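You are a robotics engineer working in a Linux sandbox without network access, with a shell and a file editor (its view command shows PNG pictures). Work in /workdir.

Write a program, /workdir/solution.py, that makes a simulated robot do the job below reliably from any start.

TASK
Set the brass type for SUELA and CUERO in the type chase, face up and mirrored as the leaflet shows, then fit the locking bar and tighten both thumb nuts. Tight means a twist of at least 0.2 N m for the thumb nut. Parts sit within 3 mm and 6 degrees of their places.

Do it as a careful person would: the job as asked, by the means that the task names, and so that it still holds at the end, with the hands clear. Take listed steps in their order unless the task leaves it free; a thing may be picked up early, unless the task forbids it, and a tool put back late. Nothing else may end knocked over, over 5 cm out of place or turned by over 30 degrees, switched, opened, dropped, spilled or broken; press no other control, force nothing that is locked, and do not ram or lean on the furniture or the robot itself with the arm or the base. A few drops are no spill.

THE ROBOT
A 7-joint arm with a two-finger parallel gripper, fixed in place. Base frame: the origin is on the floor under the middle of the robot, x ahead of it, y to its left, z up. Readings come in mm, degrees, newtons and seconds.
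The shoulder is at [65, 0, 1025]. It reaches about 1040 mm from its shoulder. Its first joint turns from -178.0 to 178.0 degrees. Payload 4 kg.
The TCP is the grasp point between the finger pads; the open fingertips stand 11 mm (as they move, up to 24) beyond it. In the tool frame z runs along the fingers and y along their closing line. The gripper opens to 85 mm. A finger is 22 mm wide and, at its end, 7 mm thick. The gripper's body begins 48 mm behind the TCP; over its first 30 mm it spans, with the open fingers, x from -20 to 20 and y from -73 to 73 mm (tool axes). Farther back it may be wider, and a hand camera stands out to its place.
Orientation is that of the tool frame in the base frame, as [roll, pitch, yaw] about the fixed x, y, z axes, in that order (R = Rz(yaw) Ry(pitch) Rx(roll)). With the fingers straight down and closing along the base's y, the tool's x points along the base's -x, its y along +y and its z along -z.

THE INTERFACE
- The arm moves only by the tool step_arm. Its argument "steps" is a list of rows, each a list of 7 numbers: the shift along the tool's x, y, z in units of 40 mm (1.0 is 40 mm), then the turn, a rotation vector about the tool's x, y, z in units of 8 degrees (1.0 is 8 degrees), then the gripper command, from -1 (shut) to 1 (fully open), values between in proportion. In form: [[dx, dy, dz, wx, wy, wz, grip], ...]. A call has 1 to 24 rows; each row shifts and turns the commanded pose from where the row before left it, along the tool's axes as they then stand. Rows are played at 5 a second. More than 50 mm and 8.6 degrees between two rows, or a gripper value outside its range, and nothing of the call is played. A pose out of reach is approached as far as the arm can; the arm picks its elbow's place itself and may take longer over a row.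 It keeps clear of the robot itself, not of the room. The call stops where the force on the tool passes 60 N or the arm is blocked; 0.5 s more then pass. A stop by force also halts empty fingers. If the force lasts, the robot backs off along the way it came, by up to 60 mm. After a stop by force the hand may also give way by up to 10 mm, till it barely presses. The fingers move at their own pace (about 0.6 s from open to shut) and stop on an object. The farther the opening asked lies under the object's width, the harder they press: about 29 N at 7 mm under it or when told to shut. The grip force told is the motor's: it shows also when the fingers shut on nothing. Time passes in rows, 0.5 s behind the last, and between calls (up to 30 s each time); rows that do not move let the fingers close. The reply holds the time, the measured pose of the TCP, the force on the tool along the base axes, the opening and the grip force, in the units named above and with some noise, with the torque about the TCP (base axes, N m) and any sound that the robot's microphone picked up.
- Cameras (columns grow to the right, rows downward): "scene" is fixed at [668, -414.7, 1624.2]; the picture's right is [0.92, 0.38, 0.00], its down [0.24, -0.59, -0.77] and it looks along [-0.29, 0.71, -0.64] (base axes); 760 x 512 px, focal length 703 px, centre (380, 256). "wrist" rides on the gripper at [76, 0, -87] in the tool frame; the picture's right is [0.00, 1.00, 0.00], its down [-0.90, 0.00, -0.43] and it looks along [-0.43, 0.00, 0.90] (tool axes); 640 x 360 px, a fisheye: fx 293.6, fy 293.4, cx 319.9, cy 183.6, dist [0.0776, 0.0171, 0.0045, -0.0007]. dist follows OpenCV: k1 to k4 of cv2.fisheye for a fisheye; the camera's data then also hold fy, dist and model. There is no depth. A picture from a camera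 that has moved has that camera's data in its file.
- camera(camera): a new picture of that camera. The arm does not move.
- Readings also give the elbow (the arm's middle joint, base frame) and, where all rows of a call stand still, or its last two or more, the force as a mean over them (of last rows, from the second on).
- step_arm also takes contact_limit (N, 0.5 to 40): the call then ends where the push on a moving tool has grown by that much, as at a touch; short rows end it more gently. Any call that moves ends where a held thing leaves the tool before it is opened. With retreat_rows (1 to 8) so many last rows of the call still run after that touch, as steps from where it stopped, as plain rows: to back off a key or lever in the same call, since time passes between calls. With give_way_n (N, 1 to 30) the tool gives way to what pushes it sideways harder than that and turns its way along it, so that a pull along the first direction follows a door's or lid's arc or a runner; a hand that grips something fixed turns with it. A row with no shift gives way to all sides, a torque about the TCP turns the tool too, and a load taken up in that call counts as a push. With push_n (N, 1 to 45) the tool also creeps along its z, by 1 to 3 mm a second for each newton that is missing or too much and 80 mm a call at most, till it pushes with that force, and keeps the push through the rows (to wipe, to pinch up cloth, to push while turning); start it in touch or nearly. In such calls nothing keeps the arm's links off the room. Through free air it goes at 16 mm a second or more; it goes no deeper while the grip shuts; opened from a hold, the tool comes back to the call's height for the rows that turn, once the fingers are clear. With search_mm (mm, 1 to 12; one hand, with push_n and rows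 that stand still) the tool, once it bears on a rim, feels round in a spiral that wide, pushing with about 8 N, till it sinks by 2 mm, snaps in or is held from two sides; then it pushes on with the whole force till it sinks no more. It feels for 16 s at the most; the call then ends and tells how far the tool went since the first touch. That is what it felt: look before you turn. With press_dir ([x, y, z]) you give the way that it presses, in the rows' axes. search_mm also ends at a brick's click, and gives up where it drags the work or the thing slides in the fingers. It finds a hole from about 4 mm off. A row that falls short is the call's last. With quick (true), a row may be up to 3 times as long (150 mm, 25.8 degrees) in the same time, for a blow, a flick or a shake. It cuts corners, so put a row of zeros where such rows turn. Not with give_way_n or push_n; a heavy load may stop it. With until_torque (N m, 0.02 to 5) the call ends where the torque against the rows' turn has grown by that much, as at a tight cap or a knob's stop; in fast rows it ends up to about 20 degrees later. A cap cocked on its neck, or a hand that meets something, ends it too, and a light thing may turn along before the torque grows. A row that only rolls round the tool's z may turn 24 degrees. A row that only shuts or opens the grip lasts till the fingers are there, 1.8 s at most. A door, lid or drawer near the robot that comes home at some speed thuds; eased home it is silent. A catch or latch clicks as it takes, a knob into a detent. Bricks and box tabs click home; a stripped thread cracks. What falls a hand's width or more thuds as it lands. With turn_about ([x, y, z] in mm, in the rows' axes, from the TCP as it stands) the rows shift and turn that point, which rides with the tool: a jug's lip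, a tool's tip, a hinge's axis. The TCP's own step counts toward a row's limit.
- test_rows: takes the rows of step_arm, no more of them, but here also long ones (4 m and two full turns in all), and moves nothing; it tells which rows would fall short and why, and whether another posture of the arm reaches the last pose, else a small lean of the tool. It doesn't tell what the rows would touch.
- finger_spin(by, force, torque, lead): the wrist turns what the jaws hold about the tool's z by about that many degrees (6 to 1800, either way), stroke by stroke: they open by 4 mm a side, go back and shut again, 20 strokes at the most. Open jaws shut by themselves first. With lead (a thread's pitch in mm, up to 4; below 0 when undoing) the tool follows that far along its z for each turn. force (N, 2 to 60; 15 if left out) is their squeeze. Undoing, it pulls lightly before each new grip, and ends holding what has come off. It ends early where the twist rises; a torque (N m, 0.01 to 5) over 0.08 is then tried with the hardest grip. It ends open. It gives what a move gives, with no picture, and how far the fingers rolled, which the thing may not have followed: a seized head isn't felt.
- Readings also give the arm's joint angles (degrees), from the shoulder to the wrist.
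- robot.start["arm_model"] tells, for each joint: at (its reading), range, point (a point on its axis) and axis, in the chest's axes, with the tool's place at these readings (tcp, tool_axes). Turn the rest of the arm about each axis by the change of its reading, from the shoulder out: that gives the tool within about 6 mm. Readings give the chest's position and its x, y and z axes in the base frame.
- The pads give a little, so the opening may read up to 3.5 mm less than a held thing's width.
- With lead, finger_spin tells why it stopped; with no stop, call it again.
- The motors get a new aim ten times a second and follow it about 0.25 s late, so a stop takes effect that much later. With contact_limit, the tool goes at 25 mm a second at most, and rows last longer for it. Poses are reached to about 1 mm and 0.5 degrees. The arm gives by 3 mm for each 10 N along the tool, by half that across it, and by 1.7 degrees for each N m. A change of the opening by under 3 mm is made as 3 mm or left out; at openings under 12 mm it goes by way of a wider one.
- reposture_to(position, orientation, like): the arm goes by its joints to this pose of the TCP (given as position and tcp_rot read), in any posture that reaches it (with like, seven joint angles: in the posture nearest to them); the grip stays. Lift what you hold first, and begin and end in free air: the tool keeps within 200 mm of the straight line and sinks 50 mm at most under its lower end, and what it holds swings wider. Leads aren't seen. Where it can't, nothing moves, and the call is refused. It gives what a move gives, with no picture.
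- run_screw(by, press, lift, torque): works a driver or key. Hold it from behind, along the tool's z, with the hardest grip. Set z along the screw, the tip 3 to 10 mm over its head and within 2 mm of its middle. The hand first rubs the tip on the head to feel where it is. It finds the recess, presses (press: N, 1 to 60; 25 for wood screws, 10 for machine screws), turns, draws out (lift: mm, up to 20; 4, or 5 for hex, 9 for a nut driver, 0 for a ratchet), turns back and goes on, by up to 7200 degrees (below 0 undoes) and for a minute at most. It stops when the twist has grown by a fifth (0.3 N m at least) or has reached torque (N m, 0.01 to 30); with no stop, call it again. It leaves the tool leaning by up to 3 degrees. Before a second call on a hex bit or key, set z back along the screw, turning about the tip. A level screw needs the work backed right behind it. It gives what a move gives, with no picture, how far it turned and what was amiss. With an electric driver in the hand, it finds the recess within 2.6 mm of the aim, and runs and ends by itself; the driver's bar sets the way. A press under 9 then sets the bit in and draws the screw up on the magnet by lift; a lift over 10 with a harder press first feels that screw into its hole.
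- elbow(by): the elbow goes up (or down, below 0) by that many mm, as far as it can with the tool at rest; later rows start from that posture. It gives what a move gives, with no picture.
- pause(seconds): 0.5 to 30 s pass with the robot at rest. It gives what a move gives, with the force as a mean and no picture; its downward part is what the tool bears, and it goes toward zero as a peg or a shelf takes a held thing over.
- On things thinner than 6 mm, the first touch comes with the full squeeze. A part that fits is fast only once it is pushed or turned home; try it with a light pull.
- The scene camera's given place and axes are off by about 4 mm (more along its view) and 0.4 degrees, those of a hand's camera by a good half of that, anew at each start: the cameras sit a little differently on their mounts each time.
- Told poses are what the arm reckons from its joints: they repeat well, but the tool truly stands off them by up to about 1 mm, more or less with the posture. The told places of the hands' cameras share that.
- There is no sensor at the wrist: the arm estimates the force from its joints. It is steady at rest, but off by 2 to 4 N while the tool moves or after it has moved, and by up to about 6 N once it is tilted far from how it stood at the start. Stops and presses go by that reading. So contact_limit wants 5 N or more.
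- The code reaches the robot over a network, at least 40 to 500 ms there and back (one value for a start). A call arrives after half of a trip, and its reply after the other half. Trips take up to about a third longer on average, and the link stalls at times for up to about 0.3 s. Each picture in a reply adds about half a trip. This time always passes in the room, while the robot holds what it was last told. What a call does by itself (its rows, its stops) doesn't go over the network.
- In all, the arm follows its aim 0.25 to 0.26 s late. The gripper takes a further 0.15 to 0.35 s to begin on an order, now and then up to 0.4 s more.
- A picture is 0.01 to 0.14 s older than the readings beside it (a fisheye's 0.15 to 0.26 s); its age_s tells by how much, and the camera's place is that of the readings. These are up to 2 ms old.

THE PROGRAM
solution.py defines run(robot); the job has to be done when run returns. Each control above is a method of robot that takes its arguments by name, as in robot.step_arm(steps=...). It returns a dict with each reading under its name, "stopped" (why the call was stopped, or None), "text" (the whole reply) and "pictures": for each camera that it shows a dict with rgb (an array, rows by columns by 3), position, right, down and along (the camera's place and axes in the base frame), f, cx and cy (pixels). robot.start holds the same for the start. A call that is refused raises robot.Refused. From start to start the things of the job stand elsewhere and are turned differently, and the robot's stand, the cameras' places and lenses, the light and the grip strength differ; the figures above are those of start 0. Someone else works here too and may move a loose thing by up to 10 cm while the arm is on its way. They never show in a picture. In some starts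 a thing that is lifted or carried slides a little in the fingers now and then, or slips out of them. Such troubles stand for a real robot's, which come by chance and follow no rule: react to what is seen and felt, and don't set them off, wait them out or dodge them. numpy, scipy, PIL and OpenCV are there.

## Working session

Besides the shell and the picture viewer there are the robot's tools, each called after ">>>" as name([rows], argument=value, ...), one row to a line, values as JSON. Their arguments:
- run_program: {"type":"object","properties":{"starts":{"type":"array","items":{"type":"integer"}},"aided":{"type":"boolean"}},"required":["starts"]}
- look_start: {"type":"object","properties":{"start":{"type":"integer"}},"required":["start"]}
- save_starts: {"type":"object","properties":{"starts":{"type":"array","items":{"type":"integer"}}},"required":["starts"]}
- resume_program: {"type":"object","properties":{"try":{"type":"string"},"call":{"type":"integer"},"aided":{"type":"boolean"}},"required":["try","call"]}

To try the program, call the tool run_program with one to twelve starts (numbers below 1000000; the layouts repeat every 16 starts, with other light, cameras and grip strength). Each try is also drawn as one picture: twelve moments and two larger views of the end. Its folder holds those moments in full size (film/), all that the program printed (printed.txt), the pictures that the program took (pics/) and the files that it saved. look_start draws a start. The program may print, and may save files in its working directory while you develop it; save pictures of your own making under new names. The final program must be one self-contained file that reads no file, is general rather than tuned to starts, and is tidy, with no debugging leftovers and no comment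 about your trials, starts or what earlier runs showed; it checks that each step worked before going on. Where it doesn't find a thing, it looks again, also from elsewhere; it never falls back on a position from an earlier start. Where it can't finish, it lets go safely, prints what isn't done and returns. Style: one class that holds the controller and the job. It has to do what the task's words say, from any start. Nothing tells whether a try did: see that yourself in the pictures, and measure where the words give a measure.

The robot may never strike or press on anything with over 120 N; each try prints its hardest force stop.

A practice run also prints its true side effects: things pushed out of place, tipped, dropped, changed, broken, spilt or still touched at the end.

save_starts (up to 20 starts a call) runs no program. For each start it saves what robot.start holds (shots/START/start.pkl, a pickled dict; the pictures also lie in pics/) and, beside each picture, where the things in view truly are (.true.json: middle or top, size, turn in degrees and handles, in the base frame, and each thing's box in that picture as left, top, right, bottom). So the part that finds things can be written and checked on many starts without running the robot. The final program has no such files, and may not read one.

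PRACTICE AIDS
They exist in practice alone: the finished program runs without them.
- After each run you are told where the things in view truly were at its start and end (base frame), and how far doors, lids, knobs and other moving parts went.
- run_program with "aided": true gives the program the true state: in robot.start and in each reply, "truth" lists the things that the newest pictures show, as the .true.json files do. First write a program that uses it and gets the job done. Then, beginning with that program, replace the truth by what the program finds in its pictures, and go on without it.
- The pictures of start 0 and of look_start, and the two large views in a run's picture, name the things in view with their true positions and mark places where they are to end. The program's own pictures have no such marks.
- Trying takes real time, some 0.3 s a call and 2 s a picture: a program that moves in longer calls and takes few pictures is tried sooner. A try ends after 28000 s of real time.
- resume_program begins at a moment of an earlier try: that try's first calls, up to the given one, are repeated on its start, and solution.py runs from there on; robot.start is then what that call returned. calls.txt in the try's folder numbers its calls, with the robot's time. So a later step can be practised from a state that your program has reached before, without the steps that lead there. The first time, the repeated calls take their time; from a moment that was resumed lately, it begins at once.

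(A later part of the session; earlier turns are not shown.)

```bash
cd /workdir; ls; ls runs; cat src/main.py
```

```text
dev
pics
runs
shots
solution.py
src
start0
002_start1
003_start0
004_start9
005_start9
006_start1
006_start14
006_start8
007_start7
008_start7
009_start7
"""Set SUELA and CUERO in the type chase, fit the locking bar and tighten both thumb nuts.

Lengths are in mm and angles in degrees. A thing is a record with its kind, the middle p of its
body and its axes R in the base frame. The chase's x runs along its rows, its y away from its handle.
"""
import itertools
from types import SimpleNamespace as Record

import cv2
import numpy as np
from scipy import ndimage
from scipy.optimize import least_squares
from scipy.spatial.transform import Rotation
from scipy.special import ndtr

X, Y, Z = np.eye(3)

# The robot.
SHOULDER = np.array([65., 0., 1025.])
TOOL_LENGTH = 310           # from the wrist's middle to the TCP
REACH = 718                 # from the shoulder to the wrist's middle
TIP = 24                    # from the TCP to the tips of nearly shut fingers
BENCH_GUESS = 740           # where the search for the bench's height begins
CARRY = 92                  # height of the TCP over the bench on its ways

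# The chase and its parts.
ROWS = [Record(word="SUELA", y=19., half=40.5), Record(word="CUERO", y=-19., half=41.9)]
POCKET_HALF_WIDTH, POCKET_DEPTH = 10.55, 7.
STUD_X, STUD_HEIGHT = 80., 22.
WIDTH = dict(S=15, U=17, E=14, L=13, A=19, C=16, R=16, O=18, M=20, T=13)
SIZE = {kind: np.array(size, float) for kind, size in dict(
    {char: (width, 20, 23) for char, width in WIDTH.items()},
    chase=(200, 80, 19), bar=(186, 16, 9), nut=(26, 26, 15)).items()}
RELIEF, STROKE = 1.5, 1.52  # height and half width of a letter's raised stroke
TWIST = 0.3                 # N m on each thumb nut

CORNERS = np.array(list(itertools.product((-.5, .5), repeat=3)))
ON_LEVEL = np.array([[1, 0, 0, 0, 0, 0], [0, 1, 0, 0, 0, 0], [0, 0, 0, 0, 0, 1.]])


def turn(axis, degrees):
    return Rotation.from_rotvec(np.multiply(axis, degrees), degrees=True).as_matrix()


def turn_between(first, second):
    return Rotation.from_matrix(first.T @ second).as_rotvec(degrees=True)


def bearing(vector):
    return np.degrees(np.arctan2(vector[1], vector[0]))


def wrap(degrees):
    return (degrees + 180) % 360 - 180


def unit(vector):
    return vector / np.linalg.norm(vector, axis=-1, keepdims=True)


def at_height(point, z):
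    return np.array([point[0], point[1], z])


def hand_axes(heading, pitch=0, roll=0):
    """Fingers down and the camera toward the heading; a pitch swings the fingertips that way."""
    return turn(Z, heading) @ turn(Y, -pitch) @ turn(X, 180 + roll)


def lattice(half, pitch):
    ticks = np.arange(-round(half / pitch), round(half / pitch) + 1) * pitch
    x, y = np.meshgrid(ticks, ticks)
    return np.stack([x, y, 0 * x], -1)


def arc(x, y, a, b, start, end):
    angles = np.radians(np.linspace(start, end, 40))
    return list(zip(x + a * np.cos(angles), y + b * np.sin(angles)))


STROKES = {
    "S": [arc(0, 3.5, 4.7, 3.5, 26, 270) + arc(0, -3.5, 4.7, 3.5, 90, -154)],
    "U": [[(-5.8, 7)] + arc(0, -1.9, 5.8, 5.1, 180, 360) + [(5.8, 7)]],
    "E": [[(4.3, 7), (-4.3, 7), (-4.3, -7), (4.3, -7)], [(-4.3, 0), (2.2, 0)]],
    "L": [[(-3.9, 7), (-3.9, -7), (3.9, -7)]],
    "A": [[(-6.6, -6.9), (0, 6.9), (6.6, -6.9)], [(-4.5, -2.7), (4.5, -2.7)]],
    "C": [arc(.9, 0, 6, 7, 46, 314)],
    "R": [[(-5.1, -7), (-5.1, 7)] + arc(0, 3.2, 5.1, 3.8, 90, -90) + [(-5.1, -.6)], [(0, -.6), (5.1, -7)]],
    "O": [arc(0, 0, 6.2, 7, 0, 360)],
    "M": [[(-7.5, -7), (-7.5, 7), (0, -2.6), (7.5, 7), (7.5, -7)]],
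    "T": [[(-3.4, 7), (3.4, 7)], [(0, 7), (0, -7)]],
}


class TypeSetter:
    """The arm's controller, its eyes and the job. A step that fails raises RuntimeError."""

    def __init__(self, robot):
        self.robot = robot
        self.gap = 85.
        self.held = None            # the thing in the fingers, with its pose in the tool frame
        self.read(robot.start, anew=True)
        self.mount = np.zeros(6)    # shift and turn of the wrist camera from its told place
        self.level = BENCH_GUESS
        self.chase = None
        self.loose = []             # parts that lie about
        self.fitted = []            # parts in the chase, with their poses in its frame
        self.white = {}
        self.glyphs = {char: self.draw_glyph(strokes) for char, strokes in STROKES.items()}
        self.outlines = self.draw_outlines()

    # ------------------------------------------------------------------ the arm

    def read(self, reply, anew=False):
        """Take in a reply; anew, the commanded pose is taken to be the measured one."""
        self.reply = reply
        self.p = np.array(reply["position"], float)
        self.R = Rotation.from_euler("xyz", reply["tcp_rot"], degrees=True).as_matrix()
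        if anew or np.linalg.norm(self.p - self.aim) > 4:
            self.aim, self.aim_R = self.p, self.R
        else:
            self.aim = self.aim + .2 * (self.p - self.aim)
            self.aim_R = self.aim_R @ turn(turn_between(self.aim_R, self.R), .5)
        if self.held and reply["opening"] < self.held.width - 4:
            kind, self.held = self.held.kind, None
            raise RuntimeError(f"{kind} slipped out of the fingers")

    def play(self, path, **options):
        """Go through the poses of a path; tell whether a touch ended the move."""
        for first in range(0, len(path), 24):
            rows = []
            for p, R in path[first:first + 24]:
                rows.append(np.r_[(p - self.aim) @ self.aim_R / 40, turn_between(self.aim_R, R) / 8,
                                  self.gap / 42.5 - 1].tolist())
                self.aim, self.aim_R = p, R
            reply = self.robot.step_arm(steps=rows, **options)
            self.read(reply, anew=bool(reply["stopped"]) or "push_n" in options)
            if reply["stopped"]:
                if not options:
                    raise RuntimeError(reply["stopped"])
                return True
        return False

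    def glide(self, p, R=None, step=None, **options):
        """Go straight to a pose."""
        start, start_R = self.aim, self.aim_R
        spin = turn_between(start_R, start_R if R is None else R)
        step = step or (25 if self.held else 45)
        count = int(np.ceil(max(np.linalg.norm(p - start) / step, np.linalg.norm(spin) / 7, 1)))
        return self.play([(start + (p - start) * share, start_R @ turn(spin, share))
                          for share in np.arange(1, count + 1) / count], **options)

    def feel(self, p, R=None, step=1.5, limit=6):
        """Creep to a pose; tell whether the tool touched something on its way."""
        return self.glide(p, R, step, contact_limit=limit)

    def grip(self, gap):
        self.gap = gap
        self.play([(self.aim, self.aim_R)])

    def rise(self):
        if self.aim[2] < self.level + CARRY - 2:
            self.glide(at_height(self.aim, self.level + CARRY), step=15)

    @staticmethod
    def wrist(p, R):
        """The wrist's place from the shoulder, and the last joint's angle, at a pose."""
        arm = p - TOOL_LENGTH * R[:, 2] - SHOULDER
        return arm, wrap(bearing(R[:, 0]) - bearing(arm))

    def reachable(self, p, R):
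        arm, twist = self.wrist(at_height(p, max(p[2], self.level + CARRY)), R)
        return np.linalg.norm(arm) < REACH and np.hypot(*arm[:2]) > 255 and abs(twist) < 163

    def travel(self, p, R):
        """Go to a pose over the tops of things; the hand turns at the end that is nearer to the robot."""
        self.rise()
        over = at_height(p, max(p[2], self.level + CARRY))
        (arm, twist), (goal_arm, goal_twist) = self.wrist(self.aim, self.aim_R), self.wrist(over, R)
        joints = self.reply["joint angles"]
        if abs(goal_twist - twist) > 20 or abs(joints[2]) > 25 or joints[1] < -10:
            hub = min(arm, goal_arm, key=lambda a: np.hypot(*a[:2]))
            azimuth = bearing(hub)
            hub = at_height(SHOULDER + hub * min(1, 620 / np.hypot(*hub[:2])), max(over[2], self.aim[2]))
            self.glide(hub, hand_axes(azimuth + twist))
            angles = Rotation.from_matrix(hand_axes(azimuth + goal_twist)).as_euler("xyz", degrees=True)
            self.read(self.robot.reposture_to(position=hub.tolist(), orientation=angles.tolist(),
                                              like=[float(azimuth), 30, 0, 90, 0, 60, float(goal_twist)]), anew=True)
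        self.glide(over, R)
        if p[2] < over[2] - 1:
            self.glide(p, R, step=15)
        if np.linalg.norm(self.p - p) > 6:
            raise RuntimeError("the arm fell short of its goal")

    # ------------------------------------------------------------------ pictures

    def make_view(self, picture, name):
        """A picture with its camera, and the boxes that hide things in it."""
        gap, tip = self.reply["opening"], TIP - 13 * (self.reply["opening"] / 85) ** 3
        fingers = [(self.p + self.R @ [0, side * (gap / 2 + reach), tip - back - 40], self.R, np.array(size))
                   for side in (-1, 1) for reach, back, size in ((4, 0, (22, 8, 80)), (18, 24, (28, 36, 80)))]
        view = Record(name=name, rgb=np.asarray(picture["rgb"], np.float32), dist=picture.get("dist"),
                      told=np.array(picture["position"], float), fingers=fingers,
                      told_R=np.column_stack([picture["right"], picture["down"], picture["along"]]),
                      focal=np.array([picture["f"], picture.get("fy", picture["f"])]),
                      middle=np.array([picture["cx"], picture["cy"]]))
        return self.mounted(view, self.mount if name == "wrist" else np.zeros(6))

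    @staticmethod
    def mounted(view, mount):
        view.p, view.R = view.told + view.told_R @ mount[:3], view.told_R @ turn(mount[3:], 1)
        return view

    def look(self, name="wrist"):
        self.read(self.robot.pause(seconds=.5))
        return self.make_view(self.robot.camera(camera=name)["pictures"][name], name)

    @staticmethod
    def project(view, points):
        local = (points - view.p) @ view.R
        if view.dist is None:
            return view.middle + view.focal * local[..., :2] / np.maximum(local[..., 2:], 1)
        radius = np.hypot(local[..., :1], local[..., 1:2]) + 1e-9
        angle = np.arctan2(radius, local[..., 2:])
        bent = angle * np.polyval([*view.dist[::-1], 1], angle ** 2)
        return view.middle + view.focal * local[..., :2] * bent / radius

    def sample(self, view, points):
        """The colours at a grid of points; NaN outside the picture."""
        pixels = self.project(view, points).astype(np.float32)
        return cv2.remap(view.rgb, pixels, None, cv2.INTER_LINEAR, borderValue=(np.nan,) * 3)

    @staticmethod
    def hidden(view, points, boxes, margin=1.5):
        """Which points lie behind any of the boxes (middle, axes, size)."""
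        behind = np.zeros(points.shape[:-1], bool)
        for p, R, size in boxes:
            eye, rays, half = (view.p - p) @ R, (points - view.p) @ R + 1e-9, size / 2 + margin
            ends = np.stack([(-half - eye) / rays, (half - eye) / rays])
            behind |= ends.min(0).max(-1) < np.minimum(ends.max(0).min(-1), 1)
        return behind

    def tint(self, view, points):
        """Log colours at a grid of points, relative to the bare bench; unseen points are black."""
        colours = cv2.GaussianBlur(np.nan_to_num(self.sample(view, points)), (0, 0), .8)
        if view.name not in self.white:
            ring = lattice(170, 5)
            radius = np.linalg.norm(ring, axis=-1)
            around = self.sample(view, at_height(self.chase.p, self.level) + ring)[(radius > 110) & (radius < 170)]
            self.white[view.name] = np.nanmedian(around, 0)
        return np.log((colours + 3) / (self.white[view.name] + 3))

    # ------------------------------------------------------------------ the bench

    def bare_bench(self, view):
        """Where on the map the picture shows bare bench."""
        tint = self.tint(view, at_height(self.map_middle, self.level) + lattice(520, 2.5))
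        light = tint.mean(2)
        hue = np.linalg.norm(cv2.GaussianBlur(tint - light[..., None], (0, 0), 1.5), axis=2)
        rough = cv2.morphologyEx(light, cv2.MORPH_GRADIENT, np.ones((3, 3)))
        bare = ndimage.binary_opening((abs(light) < .5) & (hue < .04) & (rough < .08), np.ones((3, 3)))
        labels, count = ndimage.label(bare)
        return labels == 1 + np.argmax(np.bincount(labels.ravel(), minlength=count + 2)[1:])

    def map_bench(self, view):
        """Add a picture to the map that tells how far a place lies off the open bench."""
        self.bench = self.bench | self.bare_bench(view)
        near = ndimage.binary_fill_holes(ndimage.distance_transform_edt(~self.bench) < 20)
        self.off_bench = 2.5 * ndimage.distance_transform_edt(ndimage.distance_transform_edt(near) < 20)

    def on_map(self, chart, points):
        cells = (np.atleast_2d(points) - self.map_middle + 520) / 2.5
        return ndimage.map_coordinates(chart, [cells[:, 1], cells[:, 0]], order=1, mode="nearest")

    def overhang(self, points):
        """How far points reach over whatever stands behind the work."""
        return self.on_map(self.off_bench, points) * ((np.atleast_2d(points) - self.map_middle) @ self.back > 60)

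    # ------------------------------------------------------------------ chase, bar and nuts: by their outlines

    @staticmethod
    def draw_outlines():
        """Per kind, rows of: a point on a top edge, its outward normal and the depth of the wall under it."""
        def box(y, half_x, half_y, outward, wall, corner):
            for side in (-1, 1):
                for x in np.linspace(corner - half_x, half_x - corner, int(half_x / 3.5)):
                    yield x, y + side * half_y, 0, side * outward, wall
                for across in np.linspace(corner - half_y, half_y - corner, max(4, int(half_y / 3))):
                    yield side * half_x, y + across, side * outward, 0, wall

        def ring(x, radius, outward, wall, count):
            for angle in np.arange(count) * 2 * np.pi / count:
                cos, sin = np.cos(angle), np.sin(angle)
                yield x + radius * cos, radius * sin, outward * cos, outward * sin, wall

        edges = dict(
            chase=[box(0, 100, 40, 1, 18, 8)] + [box(r.y, r.half, POCKET_HALF_WIDTH, -1, 6, 4) for r in ROWS],
            bar=[box(0, 93, 8, 1, 9, 4)] + [ring(x, 4.2, -1, 9, 10) for x in (-STUD_X, STUD_X)],
            nut=[ring(0, 12.8, 1, 15, 28), ring(0, 3.3, -1, 15, 8)])
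        return {kind: np.insert([row for part in parts for row in part], [2, 4], [SIZE[kind][2] / 2, 0], axis=1)
                for kind, parts in edges.items()}

    def search_outline(self, view, kind, middle, half, count=1, pitch=2.):
        """The likeliest poses of a chase, bar or nut on the bench round a place."""
        height = SIZE[kind][2]
        grid = at_height(middle, self.level + height) + lattice(half, pitch)
< truncated lines 325-679 >
...he fingers stay over the pocket's rim, and behind the side that will meet the last letter set.
            lowest = max(lowest, 12)
            middle = thing.p - thing.R[:, 0] * (12.5 - size[0] / 2)
        p = middle + R[:, 2] * ((lowest - size[2] / 2) / R[2, 2] - TIP)
        return Record(p=p, R=R, width=width, final=final, angles=(heading, pitch, roll))

    def plan_grasp(self, thing):
        """The best grasp that the arm reaches and that keeps clear of other things."""
        first, step = bearing(thing.R[:, 0]), {"nut": 15, "bar": 180}.get(thing.kind, 90)
        twist, options = self.wrist(self.aim, self.aim_R)[1], []
        for swing, pitch, roll in itertools.product(range(0, 360, step), (0, 20, 28, 36, 44, 50), (0, -4, 4, -8, 8)):
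            grasp = self.grasp_pose(thing, first + swing, pitch, roll)
            if not self.reachable(grasp.p, grasp.R):
                continue
            grasp.final &= thing.kind == "nut" or self.reachable(self.chase.p, self.chase.R @ thing.R.T @ grasp.R)
            sides = grasp.p + np.array([[96, 0, -87], [0, 60, -60], [0, -60, -60]]) @ grasp.R.T
            grasp.cost = (30 * (not grasp.final) + .3 * pitch + .2 * roll ** 2
                          + abs(self.wrist(grasp.p, grasp.R)[1] - twist) / 100
                          + 3 * max(0, self.overhang(sides).max() - 25)
                          + 20 * max(0, 3 - self.clearance(grasp.p, grasp.R, grasp.width + 9, thing)))
            options.append(grasp)
        if not options:
            raise RuntimeError(f"{thing.kind} is out of reach")
        return min(options, key=lambda grasp: grasp.cost)

    def recognise(self, view, thing):
        """What a close view shows at a thing's place, or None."""
        if thing.kind in WIDTH:
            return self.read_type(view, thing.p + SIZE[thing.kind][2] / 2 * Z, 12)
        fit = self.fit_outline([view], thing, (12, 8, 4, 2, 2))
        return fit if fit.score > .5 else None

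    def choose(self, kind):
        """The loose part of a kind that is easiest to take; look for one if none is known."""
        for close in (None, False, True):
            if close is not None:
                self.survey(close)
            known = [thing for thing in self.loose if thing.kind == kind]
            if known:
                return min(known, key=lambda thing: self.plan_grasp(thing).cost)
        raise RuntimeError(f"no {kind} was found")

    def pick(self, thing):
        """Look at a thing closely and take it."""
        for _ in range(3):
            grasp = self.plan_grasp(thing)
            self.gap = grasp.width + 18
            self.travel(grasp.p - 55 * grasp.R[:, 2], grasp.R)
            seen = self.recognise(self.look(), thing)
            if not seen:
                self.loose = []
                raise RuntimeError(f"{thing.kind} is not where it was seen")
            if seen.kind in "SO" and seen.R[:, 0] @ thing.R[:, 0] < 0:
                seen.R = seen.R @ turn(Z, 180)
            seen.R = thing.R if seen.kind == "nut" else seen.R
            swing = wrap(bearing(seen.R[:, 0]) - bearing(thing.R[:, 0]))
            steady = np.linalg.norm(seen.p - thing.p) < 8 and abs(swing) < 10
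            kind, thing.kind, thing.p, thing.R = thing.kind, seen.kind, seen.p, seen.R
            if kind != seen.kind:
                raise RuntimeError(f"what was taken for {kind} is {seen.kind}")
            if steady:
                break
        else:
            raise RuntimeError(f"{thing.kind} does not keep its place")
        heading, pitch, roll = grasp.angles
        final, grasp = grasp.final, self.grasp_pose(thing, heading + swing, pitch, roll)
        self.gap = grasp.width + 9
        self.glide(grasp.p - 28 * grasp.R[:, 2], grasp.R, step=10)
        if self.feel(grasp.p, step=3, limit=9) and np.linalg.norm(self.p - grasp.p) > 2.5:
            self.loose = []
            raise RuntimeError(f"the fingers met something on their way round {thing.kind}")
        self.grip(0)
        if abs(self.reply["opening"] - grasp.width) > 2.5:
            self.grip(grasp.width + 9)
            self.loose = []
            raise RuntimeError(f"the fingers missed {thing.kind}")
        square = hand_axes(heading + swing, pitch)
        self.loose = [other for other in self.loose if other is not thing]
        self.held = Record(kind=thing.kind, p=(thing.p - self.p) @ self.R * [1, 0, 1], R=square.T @ thing.R,
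                           width=grasp.width, final=final)

    def hand_for(self, p, R):
        """The hand's pose that puts the held thing at a pose."""
        hand = R @ self.held.R.T
        return p - hand @ self.held.p, hand

    def let_go(self):
        width, self.held = self.held.width, None
        self.grip(width + 8)
        self.rise()

    def park(self):
        """Put the held thing down on a bare spot that the upright hand reaches well."""
        self.rise()
        room = 2.5 * ndimage.distance_transform_edt(self.bare_bench(self.look("scene")))
        held, size = self.held, SIZE[self.held.kind]
        here = self.aim + self.aim_R @ held.p
        level = hand_axes(bearing(self.aim_R[:, 0]), np.degrees(np.arcsin(self.aim_R[2, 0]))) @ held.R
        height = abs(level[2]) @ size / 2
        options = []
        for p in (at_height(self.map_middle, self.level + height) + lattice(330, 15)).reshape(-1, 3):
            for extra in (0, -25, 25, -50, 50):
                R = turn(Z, bearing(p - SHOULDER) - bearing(here - SHOULDER) + extra) @ level
                spine = p + np.outer(np.linspace(-.5, .5, 7) * size[0], R[:, 0])
                space = self.on_map(room, spine).min()
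                if space > 20 and 340 < np.hypot(*(p - SHOULDER)[:2]) < 660 and self.reachable(*self.hand_for(p, R)):
                    cost = np.linalg.norm(p - here) + abs(extra) + 20 * max(0, 50 - space)
                    options.append((cost + 3 * max(0, (p - self.map_middle) @ self.back - 60), p, R))
        if not options:
            raise RuntimeError(f"there is no room to put {held.kind} down")
        _, p, R = min(options, key=lambda option: option[0])
        goal, hand = self.hand_for(p, R)
        self.glide(at_height(goal, self.level + CARRY), hand)
        self.glide(goal + 30 * Z, step=12)
        self.feel(goal - 6 * Z, step=2)
        self.let_go()
        self.loose.append(Record(kind=held.kind, p=p, R=R))

    def fetch(self, kind):
        """Take a part in a grasp fit for the chase, by way of a nearer spot if need be."""
        thing = self.choose(kind)
        for _ in range(4):
            self.pick(thing)
            if self.held.final:
                return
            self.park()
            thing = self.loose[-1]
        raise RuntimeError(f"{kind} could not be taken upright")

    # ------------------------------------------------------------------ the job

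    def held_for(self, x, y, bottom, swing=0):
        """The hand's pose with the held part at a place in the chase, its underside that far over the plate."""
        middle = self.in_chase(x, y, bottom + SIZE[self.held.kind][2] / 2)
        return self.hand_for(middle, self.chase.R @ turn(Z, swing))

    def underside(self):
        """How far the held part's underside is over the plate."""
        return (self.p + self.R @ self.held.p)[2] - SIZE[self.held.kind][2] / 2 - self.in_chase(0, 0, 0)[2]

    def hover(self, x, y, bottom, swing=0):
        """Bring the held part over a place in the chase, and see where the chase is now."""
        for _ in range(3):
            self.travel(*self.held_for(x, y, max(bottom, 34), swing))
            view = self.look()
            if self.check_chase(view):
                return view
            self.locate_chase()
        raise RuntimeError("the chase is not where it was seen")

    def lower(self, x, y, rim, bottom, swing=0):
        """Lower the held part to just over a rim, aim anew and go on down; tell whether it touched."""
        p, R = self.held_for(x, y, rim + 1.5, swing)
        if self.feel(p, R):
            return True
        return self.feel(self.held_for(x, y, bottom, swing)[0] + at_height(p - self.p, 0), step=1.2)

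    def check_letter(self, view):
        """See how the letter sits in the fingers."""
        block = Record(kind=self.held.kind, p=self.p + self.R @ self.held.p, R=self.R @ self.held.R)
        freedom = np.array([[*self.R[:, 0], 0, 0, 0], [0, 0, 0, *4 * self.R[:, 1]]])
        fits = self.fit_blocks(view, [block], freedom)
        if fits:
            return (fits[0].p - block.p) @ self.R[:, 0], turn_between(block.R, fits[0].R)[1], fits[0].score

    def set_letter(self, row, char):
        """Set the next letter of a row: into the pocket, along it up to its neighbour, and down."""
        before = [part for part in self.fitted if part.row is row]
        half = WIDTH[char] / 2
        end = before[-1].p[0] - WIDTH[before[-1].kind] / 2 if before else row.half
        last = len(before) == len(row.word) - 1
        entry = end - half - min(4, (end + row.half) / 2 - half)
        self.fetch(char)
        self.check_letter(self.look())
        self.check_letter(self.hover(entry - 5, row.y, 0))
        self.glide(*self.held_for(entry, row.y, 23), step=6)
        for along, across in ((0, 0), (0, .6), (0, -.6), (-.7, 0), (.7, 0), (0, 1.2), (0, -1.2)):
            touched = self.lower(entry + along, row.y + across, 0, 1.5 - POCKET_DEPTH)
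            if not touched or self.underside() < 2.5 - POCKET_DEPTH:
                break
            self.glide(self.aim + 4 * Z, step=4)
        else:
            raise RuntimeError(f"{char} does not go into its pocket")
        place = entry + along if last else end - half + .3
        if not last:
            self.glide(self.held_for(place, row.y, 1.2 - POCKET_DEPTH)[0], step=1.5)
        self.feel(self.aim - (self.underside() + POCKET_DEPTH + 1.5) * Z, step=1, limit=5)
        self.let_go()
        view = self.look()
        self.check_chase(view)
        block = Record(kind=char, p=self.in_chase(place, row.y, SIZE[char][2] / 2 - POCKET_DEPTH), R=self.chase.R)
        fits = self.fit_blocks(view, [block], face_only=True)
        seen = fits[0] if fits else block
        self.fitted.append(Record(kind=char, row=row, p=(seen.p - self.chase.p) @ self.chase.R))

    def press_on(self, x):
        """The height over the plate at which the shut fingers touch, between the rows."""
        p = self.in_chase(x, 0, TIP)
        R = self.along_rows(p)[0]
        self.gap = 0
        self.travel(p + 26 * Z, R)
        self.feel(p + 5 * Z)
        height = self.p[2] - p[2]
        self.rise()
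        return height

    def fit_bar(self):
        """Thread the bar on both studs and let it down between the rows."""
        self.fetch("bar")
        swing = 0 if (self.held.R.T @ X)[0] * self.along_rows(self.chase.p)[0][:, 0] @ self.chase.R[:, 0] > 0 else 180
        view = self.hover(0, 0, STUD_HEIGHT + 10, swing)
        bar = Record(kind="bar", p=self.p + self.R @ self.held.p, R=self.R @ self.held.R)
        freedom = np.array([[*self.R[:, 0], 0, 0, 0], [0, 0, 0, *self.R[:, 1]], [*self.R[:, 2], 0, 0, 0]])
        fit = self.fit_outline([view], bar, (10, 6, 4, 2, 2), freedom)
        if fit.score > .5:
            self.held.p, self.held.R = (fit.p - self.p) @ self.R, self.R.T @ fit.R
        lowest = SIZE["S"][2] - POCKET_DEPTH + 1 - (self.held.p[2] + SIZE["bar"][2] / 2 - TIP)
        self.glide(*self.held_for(0, 0, STUD_HEIGHT + 6, swing), step=6)
        for along, across in ((0, 0), (0, 1), (0, -1), (1, 0), (-1, 0)):
            if not self.lower(along, across, STUD_HEIGHT, lowest, swing) or self.underside() < STUD_HEIGHT - 4:
                break
            self.glide(self.aim + 4 * Z, step=4)
        else:
            raise RuntimeError("the bar does not go onto its studs")
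        self.let_go()
        heights = [self.press_on(x) for x in (-58, 58)]
        if max(heights) > SIZE["bar"][2] + 2.5:
            raise RuntimeError("the bar does not lie on the plate")
        self.fitted.append(Record(kind="bar", row=None, p=(SIZE["chase"] + SIZE["bar"]) * Z / 2))

    def fit_nut(self, x):
        """Put a thumb nut on a stud and spin it down until it is tight."""
        self.fetch("nut")
        hand = hand_axes(bearing(self.chase.R[:, 0]) + (0 if x < 0 else 180))
        self.held.R = hand.T @ self.chase.R
        view = self.hover(x, 0, STUD_HEIGHT + 10)
        nut = Record(kind="nut", p=self.p + self.R @ self.held.p, R=self.R @ self.held.R)
        fit = self.fit_outline([view], nut, freedom=np.array([[*self.R[:, 0], 0, 0, 0]]))
        self.glide(*self.held_for(x, 0, STUD_HEIGHT + 6), step=6)
        self.lower(x, 0, STUD_HEIGHT, STUD_HEIGHT - 10)
        if self.underside() > STUD_HEIGHT - 3:
            self.play([(self.aim, self.aim_R)] * 3, push_n=8, search_mm=3)
        if self.underside() > STUD_HEIGHT - 3:
            raise RuntimeError("the nut does not go onto its stud")
        self.held = None
        for _ in range(8):
            self.read(self.robot.finger_spin(by=1800, lead=1., torque=TWIST), anew=True)
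            self.gap = self.reply["opening"]
            if "torque asked" in (self.reply["stopped"] or ""):
                break
        else:
            raise RuntimeError("the nut does not get tight")
        self.rise()
        self.fitted.append(Record(kind="nut", row=None, p=np.array([x, 0, 26.])))

    def attempt(self, step, *arguments):
        """Do a step, and begin it again where it fails."""
        for tries_left in range(5, -1, -1):
            try:
                return step(*arguments)
            except (RuntimeError, self.robot.Refused) as trouble:
                print(f"{step.__name__}: {trouble}")
                if not tries_left:
                    raise
                self.free_hand()

    def free_hand(self):
        """Put down whatever is held and get clear of the bench."""
        try:
            self.rise()
            if self.held:
                self.park()
        except (RuntimeError, self.robot.Refused) as trouble:
            print(f"while freeing the hand: {trouble}")

    def work(self):
        steps = [("finding the chase", self.find_chase), ("measuring the chase", self.calibrate)]
        steps += [(f"{char} of {row.word}", self.set_letter, row, char) for row in ROWS for char in row.word]
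        steps += [("the locking bar", self.fit_bar)]
        steps += [(f"the {name} thumb nut", self.fit_nut, x) for name, x in (("first", STUD_X), ("second", -STUD_X))]
        try:
            while steps:
                self.attempt(*steps[0][1:])
                steps.pop(0)
        except (RuntimeError, self.robot.Refused):
            self.free_hand()
        self.glide(self.within_reach(at_height(self.aim, max(self.aim[2], self.level + 200))))
        print("Not done: " + ", ".join(step[0] for step in steps) if steps else "The job is done.")


def run(robot):
    TypeSetter(robot).work()
```

```bash
cd /workdir; head -c 3000 runs/009_start7/printed.txt; cat dev/tail.py; cat dev/build.sh; ls dev
```

```text
0 t0 find_chase chase[398.44 469.46 749.5 ] y-44.8 s0.84
22 t39 calibrate chase[392.79 478.78 749.8 ] y-38.9 s0.91 level 740.3 mount [-5.12 -0.    1.32 -0.02  2.96 -5.69]
35 t78 survey C0.93 M0.94 nut0.97 A0.95 U0.96 E0.95 R0.92 E0.95 C0.97 A0.96 T0.95 M0.96 S0.96 E0.95 L0.95 bar0.82 O0.95 L0.98 U0.94 nut0.78 nut0.83 U0.96 L0.88 C0.96 E0.95 nut0.78 E0.78 L0.81 nut0.72
40 t90 recognise None
set_letter: S is not where it was seen
53 t128 survey nut1.00 R0.95 C0.93 M0.93 U0.96 A0.95 E0.95 E0.95 C0.97 A0.95 M0.96 T0.95 S0.95 E0.95 L0.95 O0.94 L0.98 U0.94 bar0.79 nut0.83 nut0.83 U0.96 E0.96 nut0.81 C0.96 L0.81 L0.90 E0.78 L0.83 L0.76 nut0.75 nut0.53
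58 t139 recognise S[366.93 284.43 751.8 ] y100.3 s0.94 (err [-0.1 -1.6 -0.2] -174)
61 t142 recognise S[367.59 286.55 751.8 ] y99.9 s0.91 (err [ 0.6  0.5 -0.2] -174)
64 t148 pick held [ 4.87  0.   24.21] final True lean [-0.01 -0.   -1.  ] open 19.9 F 21.7 J [  41.   39.   -4.  110.    4.   32. -127.]
66 t149 check_letter -0.29 -5.03 0.58
73 t161 check_chase True chase[393.42 475.33 749.8 ] y-38.8 s0.93
73 t161 check_letter -0.35 -0.63 0.70
76 t168 lower 29.00 19.00 0 -5.50 -> True at [29.2  19.02 21.19] under 0.2 F [1.0, -0.1, 1.5]
79 t172 lower 29.00 19.60 0 -5.50 -> True at [28.38 20.03 21.09] under 0.1 F [-0.6, 1.5, 1.5]
82 t176 lower 29.00 18.40 0 -5.50 -> True at [29.13 18.46 20.99] under -0.0 F [-0.6, 2.0, 0.9]
85 t180 lower 28.30 19.00 0 -5.50 -> True at [28.24 19.37 20.69] under -0.3 F [0.8, 2.1, 1.4]
88 t184 lower 29.70 19.00 0 -5.50 -> True at [29.93 18.66 20.89] under -0.1 F [0.0, 1.5, 1.0]
91 t188 lower 29.00 20.20 0 -5.50 -> True at [28.44 20.63 20.99] under -0.0 F [0.6, 2.0, -0.2]
94 t192 lower 29.00 17.80 0 -5.50 -> True at [29.5  17.24 20.89] under -0.1 F [-0.6, 1.6, 0.6]
set_letter: S does not go into its pocket
103 t207 park S[368.44 319.46 751.8 ] y-44.5 (err [-0.6  0.5 -0.2] -1)
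106 t210 recognise S[369.28 320.66 751.8 ] y141.1 s0.92 (err [ 0.3  1.7 -0.2] -175)
109 t216 pick held [ 4.59  0.   24.61] final True lean [ 0.  0. -1.] open 19.9 F 21.7 J [ 54.  40.  11. 107. -12.  34. -74.]
111 t217 check_letter 0.14 -2.45 0.59
116 t223 check_chase True chase[393.01 475.41 749.8 ] y-38.8 s0.95
116 t223 check_letter -0.22 0.82 0.69
119 t230 lower 29.00 19.00 0 -5.50 -> True at [28.44 19.   21.19] under 0.2 F [-0.1, 0.2, 1.3]
122 t234 lower 29.00 19.60 0 -5.50 -> True at [28.57 20.07 20.98] under -0.0 F [0.3, 0.0, 1.0]
125 t238 lower 29.00 18.40 0 -5.50 -> True at [28.95 18.51 21.23] under 0.2 F [1.0, 0.7, 0.1]
128 t242 lower 28.30 19.00 0 -5.50 -> True at [28.3  18.92 21.18] under 0.2 F [-0.5, 0.5, 1.3]
131 t246 lower 29.70 19.00 0 -5.50 -> True at [30.18 19.38 21.2 ] under 0.2 F [0.5, 0.1, 0.9]
134 t250 lower 29.00 20.20 0 -5.50 -> True at [29.11 20.7  21.11] under 0.1 F [-0.3, 0.7, -0.1]
137 t255 lower 29.00 17.80 0 -5.50 -> True at [28.46 17.17 20.26] under -0.7 F [0.5, 1.6, 0.3]
set_letter: S does not go into its pocket
146 t270 park S[368.44 319.46 751.85] y-44.8 (err [ 0.4 -0.5 -0.1] 0)
1

# ---- development only
import pickle as _pk, time as _time
np.set_printoptions(suppress=True, precision=2, linewidth=220)
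class _Rec:
    def __init__(s, robot):
        s._r = robot; s.start = robot.start; s.Refused = robot.Refused; s.f = open('calls.pkl', 'wb'); s.n = 0; s.truth = robot.start.get('truth'); s.keep('start', {}, robot.start)
    def keep(s, name, kw, rep):
        r = dict(rep)
        if r.get('pictures'): r['pictures'] = {k: {**v, 'rgb': cv2.imencode('.png', v['rgb'])[1]} for k, v in r['pictures'].items()}
        _pk.dump((name, kw, r), s.f); s.f.flush()
        if r.get('truth'): s.truth = r['truth']
    def __getattr__(s, name):
        def call(**kw):
            rep = getattr(s._r, name)(**kw); s.n += 1; s.keep(name, kw, rep)
            if (rep.get('stopped') and 'as much as was asked' not in rep['stopped']) or 'out of reach' in rep['text'] or name == 'finger_spin' or 'search_mm' in kw or 'sound' in rep['text'] or 'heard' in rep['text']:
                print(f'   !{s.n} {name}', rep.get('position'), rep.get('opening'), ' | '.join(l for l in rep['text'].split('chest axes')[-1].split('\n')[1:] if l)[:260])
            return rep
        return call
def _kind(t): n = t['name']; return n[7].upper() if 'letter' in n else 'bar' if 'bar' in n else 'nut' if 'nut' in n else None
def _fmt(T, x):
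    if isinstance(x, Record) and hasattr(x, 'kind') and hasattr(x, 'R'):
        o = f"{x.kind}{x.p} y{bearing(x.R[:, 0]):.1f}" + (f" s{x.score:.2f}" if hasattr(x, 'score') else '')
        tt = [t for t in getattr(T.robot, 'truth', None) or [] if _kind(t) == x.kind]
        if tt:
            t = min(tt, key=lambda t: np.linalg.norm(x.p - t['centre'])); o += f" (err {np.round(x.p - t['centre'], 1)} {wrap(bearing(x.R[:, 0]) - t.get('yaw', 0)):.0f})"
        return o
    if isinstance(x, Record): return ''
    if isinstance(x, (tuple, list)): return ' '.join(_fmt(T, y) for y in x)
    if isinstance(x, (float, np.floating)): return f'{x:.2f}'
    return str(x)
def _trace(name, after):
    f = getattr(TypeSetter, name)
    def g(T, *a, **k):
        r = f(T, *a, **k); print(f"{getattr(T.robot, 'n', 0)} t{T.reply['t']:.0f} {name}", after(T, a, r)); return r
    g.__name__ = name; setattr(TypeSetter, name, g)
_trace('find_chase', lambda T, a, r: _fmt(T, T.chase))
_trace('calibrate', lambda T, a, r: f"{_fmt(T, T.chase)} level {T.level:.1f} mount {T.mount}")
_trace('survey', lambda T, a, r: ' '.join(f'{t.kind}{t.score:.2f}' for t in T.loose))
_trace('recognise', lambda T, a, r: _fmt(T, r))
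_trace('pick', lambda T, a, r: f"held {T.held.p} final {T.held.final} lean {T.R[:, 2]} open {T.reply['opening']} F {T.reply['finger_force']} J {np.round(T.reply['joint angles'])}")
_trace('park', lambda T, a, r: _fmt(T, T.loose[-1]))
_trace('check_chase', lambda T, a, r: f"{r} {_fmt(T, T.chase)}")
_trace('check_letter', lambda T, a, r: _fmt(T, r))
_trace('lower', lambda T, a, r: f"{_fmt(T, a)} -> {r} at {(T.p + T.R @ T.held.p - T.chase.p) @ T.chase.R} under {T.underside():.1f} F {T.reply['force']}")
_trace('press_on', lambda T, a, r: _fmt(T, r))
_trace('set_letter', lambda T, a, r: f"===== {T.fitted[-1].kind} {T.fitted[-1].p}")
def run(robot):
    TypeSetter(_Rec(robot)).work()
cd /workdir; cat src/main.py dev/tail.py > solution.py; python -c "import ast;ast.parse(open('solution.py').read())"
__pycache__
base.py
build.sh
dims.py
exp_head.py
glyphfit.py
lay.py
scene_0.png
scene_1.png
scene_2.png
scene_3.png
tail.py
truth.py
v.png
v2.png
vis.py
x_003_start0.pkl
x_004_start9.pkl
x_006_start1.pkl
x_006_start14.pkl
x_006_start8.pkl
```

```bash
cd /workdir; sed -n 320,520p src/main.py
```

```text
        elif kind == "bar":
            layers, yaws, box = [(edges, drawing)], range(0, 180, 2), (abs(x) < 103) & (abs(y) < 20)
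        else:
            dark = np.clip(ndimage.percentile_filter(light, 70, int(50 / pitch)) - light, 0, .6)
            layers, yaws, box = [(dark, 1. * (np.hypot(x, y) < 13))], [0], np.hypot(x, y) < 24
        kernels = [np.float32((pattern - pattern[box].mean()) * box) for _, pattern in layers]
        best, best_yaw = np.full(light.shape, -np.inf), np.zeros(light.shape)
        for yaw in yaws:
            spin = cv2.getRotationMatrix2D((len(x) // 2,) * 2, -yaw, 1)
            score = sum(cv2.filter2D(np.float32(layer), -1, cv2.warpAffine(kernel, spin, x.shape),
                                     borderType=cv2.BORDER_CONSTANT) for (layer, _), kernel in zip(layers, kernels))
            best_yaw[score > best] = yaw
            best = np.maximum(best, score)
        peaks = np.argwhere(best == ndimage.maximum_filter(best, int(25 / pitch)))
        peaks = sorted(map(tuple, peaks), key=lambda cell: -best[cell])[:count]
        return [Record(kind=kind, p=grid[cell] - height / 2 * Z, R=turn(Z, best_yaw[cell])) for cell in peaks]

    def find_edges(self, view, thing, reach, boxes):
        """Where a thing's edges lie in a picture, within reach pixels of where its pose puts them.

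        Returns the pixels, the edges' normals there, which were found and which were in sight."""
        outline, up = self.outlines[thing.kind], thing.R[:, 2]
        points, normals = thing.p + outline[:, :3] @ thing.R.T, outline[:, 3:6] @ thing.R.T
        pixels = self.project(view, points)
        along = unit(self.project(view, points + np.cross(up, normals)) - pixels)
        across = along[:, ::-1] * [-1, 1]

        def offset(shift):
            return ((self.project(view, points + shift) - pixels) * across).sum(1, keepdims=True)

        across *= np.sign(offset(normals))
        bevel = offset(-.3 * normals)
        foot = np.maximum(np.maximum(offset(-outline[:, 6:] * up), offset(-.3 * up)), 0)
        steps = np.arange(-reach - 4, reach + 4.01, .25)
        length = 1 if thing.kind == "nut" else 3
        spots = (pixels[:, None, None] + steps[:, None, None] * across[:, None, None]
                 + np.arange(-length, length + 1)[:, None] * along[:, None, None])
        profiles = ndimage.map_coordinates(view.rgb.mean(2), [spots[..., 1], spots[..., 0]], order=1, cval=np.nan)
        window = np.arange(-4, 4.01, .25)
        top, beyond = ndtr(bevel - window), ndtr(window - foot)
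        shapes = np.linalg.qr(np.stack([top + .25 * (1 - top - beyond), beyond + 1e-3 * window], 2))[0]
        cuts = np.lib.stride_tricks.sliding_window_view(profiles.mean(2), len(window), axis=1)
        spread = cuts.var(2) * len(window)
        score = (spread - (cuts ** 2).sum(2) + ((cuts @ shapes) ** 2).sum(2)) / (spread + 9 * len(window))
        seen = np.isfinite(score).all(1) & ~self.hidden(view, points, view.fingers + boxes)
        score = np.nan_to_num(score)
        peak = score.argmax(1).clip(1, score.shape[1] - 2)
        before, best, after = (score[np.arange(len(peak)), peak + k] for k in (-1, 0, 1))
        shift = (peak + np.clip(.5 * (before - after) / (before - 2 * best + after - 1e-9), -1, 1)) * .25 - reach
        return pixels + shift[:, None] * across, across, seen & (best > .55) & (abs(shift) < reach - .3), seen

    @staticmethod
    def shifted(thing, motion):
        return Record(kind=thing.kind, p=thing.p + motion[:3], R=turn(motion[3:], 1) @ thing.R)

    def fit_outline(self, views, thing, reaches=(6, 4, 2, 2), freedom=ON_LEVEL, boxes=(), calibrate=False):
        """Fit a thing's pose to its edges, and the camera's mount with it if asked.

        The result's score is the share of the edges in sight that lie where they should."""
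        points, free = self.outlines[thing.kind][:, :3], len(freedom)
        values = np.r_[np.zeros(free), self.mount if calibrate else []]

        def misses(trial):
            posed = self.shifted(thing, trial[:free] @ freedom)
            placed = posed.p + points @ posed.R.T
            seeing = [self.mounted(view, trial[free:]) if calibrate else view for view in views]
            return np.concatenate([((self.project(view, placed) - pixels) * across).sum(1)[found]
                                   for view, (pixels, across, found, _) in zip(seeing, edges)])

        def costs(trial):
            miss, scale = misses(trial), .2 * reach
            return np.r_[np.sign(miss) * scale * np.sqrt(np.log1p((miss / scale) ** 2)), trial / 30]

        for reach in reaches:
            now = self.shifted(thing, values[:free] @ freedom)
            edges = [self.find_edges(view, now, reach, list(boxes)) for view in views]
            values = least_squares(costs, values, max_nfev=30).x
        result = self.shifted(thing, values[:free] @ freedom)
        result.score = (abs(misses(values)) < 1).sum() / max(sum(seen.sum() for *_, seen in edges), len(points) / 3)
        result.mount = values[free:]
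        return result

    # ------------------------------------------------------------------ type: by a drawing of the block

    @staticmethod
    def draw_glyph(strokes):
        """The distance from the mirrored glyph's edge, ten cells to the millimetre."""
        sheet = np.full((301, 301), 255, np.uint8)
        lines = [np.int32(np.rint((np.array(stroke) * [-10, 10] + 150) * 8)) for stroke in strokes]
        cv2.polylines(sheet, lines, False, 0, shift=3)
        return cv2.distanceTransform(sheet, cv2.DIST_L2, cv2.DIST_MASK_PRECISE) / 10 - STROKE

    def glyph_distance(self, char, points):
        cells = [points[..., 1] * 10 + 150, points[..., 0] * 10 + 150]
        return ndimage.map_coordinates(self.glyphs[char], cells, order=1, mode="nearest")

    def draw_block(self, block, eye, axes, rays, blur):
        """How much of each ray falls on the stroke, its flank, the block's three near faces and the ground."""
        def cover(corners):
            hull = corners[cv2.convexHull(np.float32(corners), returnPoints=False)[:, 0]]
            normals = (np.roll(hull, -1, 0) - hull)[:, ::-1] * [1, -1]
            normals /= np.linalg.norm(normals, axis=1, keepdims=True) + 1e-9
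            return ndtr(((normals * hull).sum(1) - rays[:, :2] @ normals.T).min(1) / blur)

        size = SIZE[block.kind]
        corners = (block.p + (CORNERS * (size - RELIEF * Z) - RELIEF / 2 * Z) @ block.R.T - eye) @ axes
        corners = corners[:, :2] / corners[:, 2:] * rays[0, 2]
        eye, local = (eye - block.p) @ block.R, rays @ axes.T @ block.R
        facing = abs(eye) > size / 2
        body = cover(corners)
        faces = np.array([cover(corners[CORNERS[:, k] * eye[k] >= 0]) * facing[k] for k in range(3)])
        faces *= body / (faces.sum(0) + 1e-6)
        depths = [self.glyph_distance(block.kind, eye + local * (size[2] / 2 - down - eye[2]) / local[:, 2:])
                  for down in (0, RELIEF / 2, RELIEF)]
        stroke, raised = (ndtr(-depth / blur) * (eye[2] > size[2] / 2) for depth in (depths[0], np.min(depths, 0)))
        return np.column_stack([stroke, raised - stroke, *(faces * (1 - raised)), (1 - body) * (1 - raised)])

    def fit_blocks(self, view, guesses, freedom=ON_LEVEL * [1, 1, 1, 4, 4, 4], boxes=(), face_only=False):
        """Fit guessed blocks to the same patch of a picture, each region with a free colour; the best comes first."""
        middle = np.mean([guess.p for guess in guesses], 0)
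        distance, forward = np.linalg.norm(middle - view.p), unit(middle - view.p)
        right = unit(np.cross(view.R[:, 1], forward))
        axes = np.column_stack([right, np.cross(forward, right), forward])
        pixel = distance / view.focal[0]
        rays = lattice(24, max(pixel, .5)) + distance * Z
        colours, rays = self.sample(view, view.p + rays @ axes.T).reshape(-1, 3), rays.reshape(-1, 3)
        drawings = np.array([self.draw_block(guess, view.p, axes, rays, 2) for guess in guesses])
        inside = drawings[..., [0, 1, 4]].sum(2).max(0) > .5 if face_only else drawings[..., 5].min(0) < .93
        use = inside & np.isfinite(colours[:, 0])
        use &= ~self.hidden(view, view.p + rays @ axes.T, view.fingers + list(boxes), .8)
        if use.sum() < .6 * inside.sum():
            return []
        rays, colours = rays[use], np.sqrt(colours[use] + 4)
        colours -= colours.mean(0)
        colours /= np.linalg.norm(colours)

        def misses(block):
            regions = self.draw_block(block, view.p, axes, rays, max(.95 * pixel, .35))
            regions = np.c_[regions, regions[:, :1] * rays[:, :2] / 10, regions[:, 5:] * rays[:, :2] / 10]
            block.shades = np.linalg.solve(regions.T @ regions + .5 * np.eye(10), regions.T @ colours)
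            miss = (colours - regions @ block.shades).ravel()
            block.score = 1 - miss @ miss
            return miss

        def descend(block):
            miss = misses(block)
            for _ in range(10):
                slopes = np.column_stack([(misses(self.shifted(block, .1 * way)) - miss) / .1 for way in freedom])
                step = -np.linalg.lstsq(slopes, miss, rcond=None)[0].clip(-1.5, 1.5)
                for stride in (2, 1, .4):
                    trial = self.shifted(block, stride * step @ freedom)
                    trial_miss = misses(trial)
                    if trial.score > block.score:
                        block, miss = trial, trial_miss
                        break
                if block is not trial or abs(step).max() < .02:
                    break
            return block

        return sorted((descend(self.shifted(guess, np.zeros(6))) for guess in guesses), key=lambda b: -b.score)

    def read_type(self, view, spot, radius=9):
        """The upright letter whose face lies near a spot, or None."""
        grid, face, best = lattice(12 + radius, .7), lattice(9.8, .7), {}
        stencils = {char: np.float32(ndtr(-self.glyph_distance(char, face[:, abs(face[0, :, 0]) <= width / 2]) / .7))
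                    for char, width in WIDTH.items()}
        for yaw in range(0, 360, 6):
            R = turn(Z, yaw)
            patch = np.nan_to_num(self.sample(view, spot + grid @ R.T)[..., 2])
            for char, stencil in stencils.items():
                _, score, _, (column, row) = cv2.minMaxLoc(cv2.matchTemplate(patch, stencil, cv2.TM_CCOEFF_NORMED))
                if char not in best or score > best[char].score:
                    top = spot + R @ grid[row + stencil.shape[0] // 2, column + stencil.shape[1] // 2]
                    best[char] = Record(kind=char, p=top - SIZE[char][2] / 2 * Z, R=R, score=score)
        guesses = sorted(best.values(), key=lambda guess: -guess.score)[:5]
        guesses += [self.shifted(best[char], np.r_[0, 0, 0, 0, 0, swing])
                    for char, swing in (("O", 90), ("A", 120), ("A", -120)) if any(g.kind == char for g in guesses)]
        fits = self.fit_blocks(view, guesses)
        fits = fits and self.fit_blocks(view, fits[:3])
        faces = fits and self.fit_blocks(view, fits[:1], face_only=True)
        if not faces or (faces[0].shades[0] - faces[0].shades[4]).sum() < 0:
            return None
        fits[0].score = (fits[0].score + faces[0].score) / 2
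        return fits[0] if fits[0].score > .75 else None

    def brass_spots(self, view, middle, half):
        """The middles of brass-coloured things round a place."""
        grid = at_height(middle, self.level + 12) + lattice(half, 1.5)
        tint = self.tint(view, grid)
        yellow = np.clip(tint[..., 1] - tint[..., 2], 0, .4) * (tint[..., 0] - tint[..., 1] < .4) * (tint[..., 0] > -1.7)
        yellow = cv2.GaussianBlur(np.float32(yellow), (0, 0), 4)
        return grid[(yellow == ndimage.maximum_filter(yellow, 11)) & (yellow > .08)]

    # ------------------------------------------------------------------ finding the work

    def in_chase(self, x, y, over_plate):
        return self.chase.p + self.chase.R @ [x, y, SIZE["chase"][2] / 2 + over_plate]

    def boxes(self):
        """The boxes of what is held and of the parts in the chase."""
        boxes = [(self.chase.p + self.chase.R @ part.p, self.chase.R, SIZE[part.kind]) for part in self.fitted]
```

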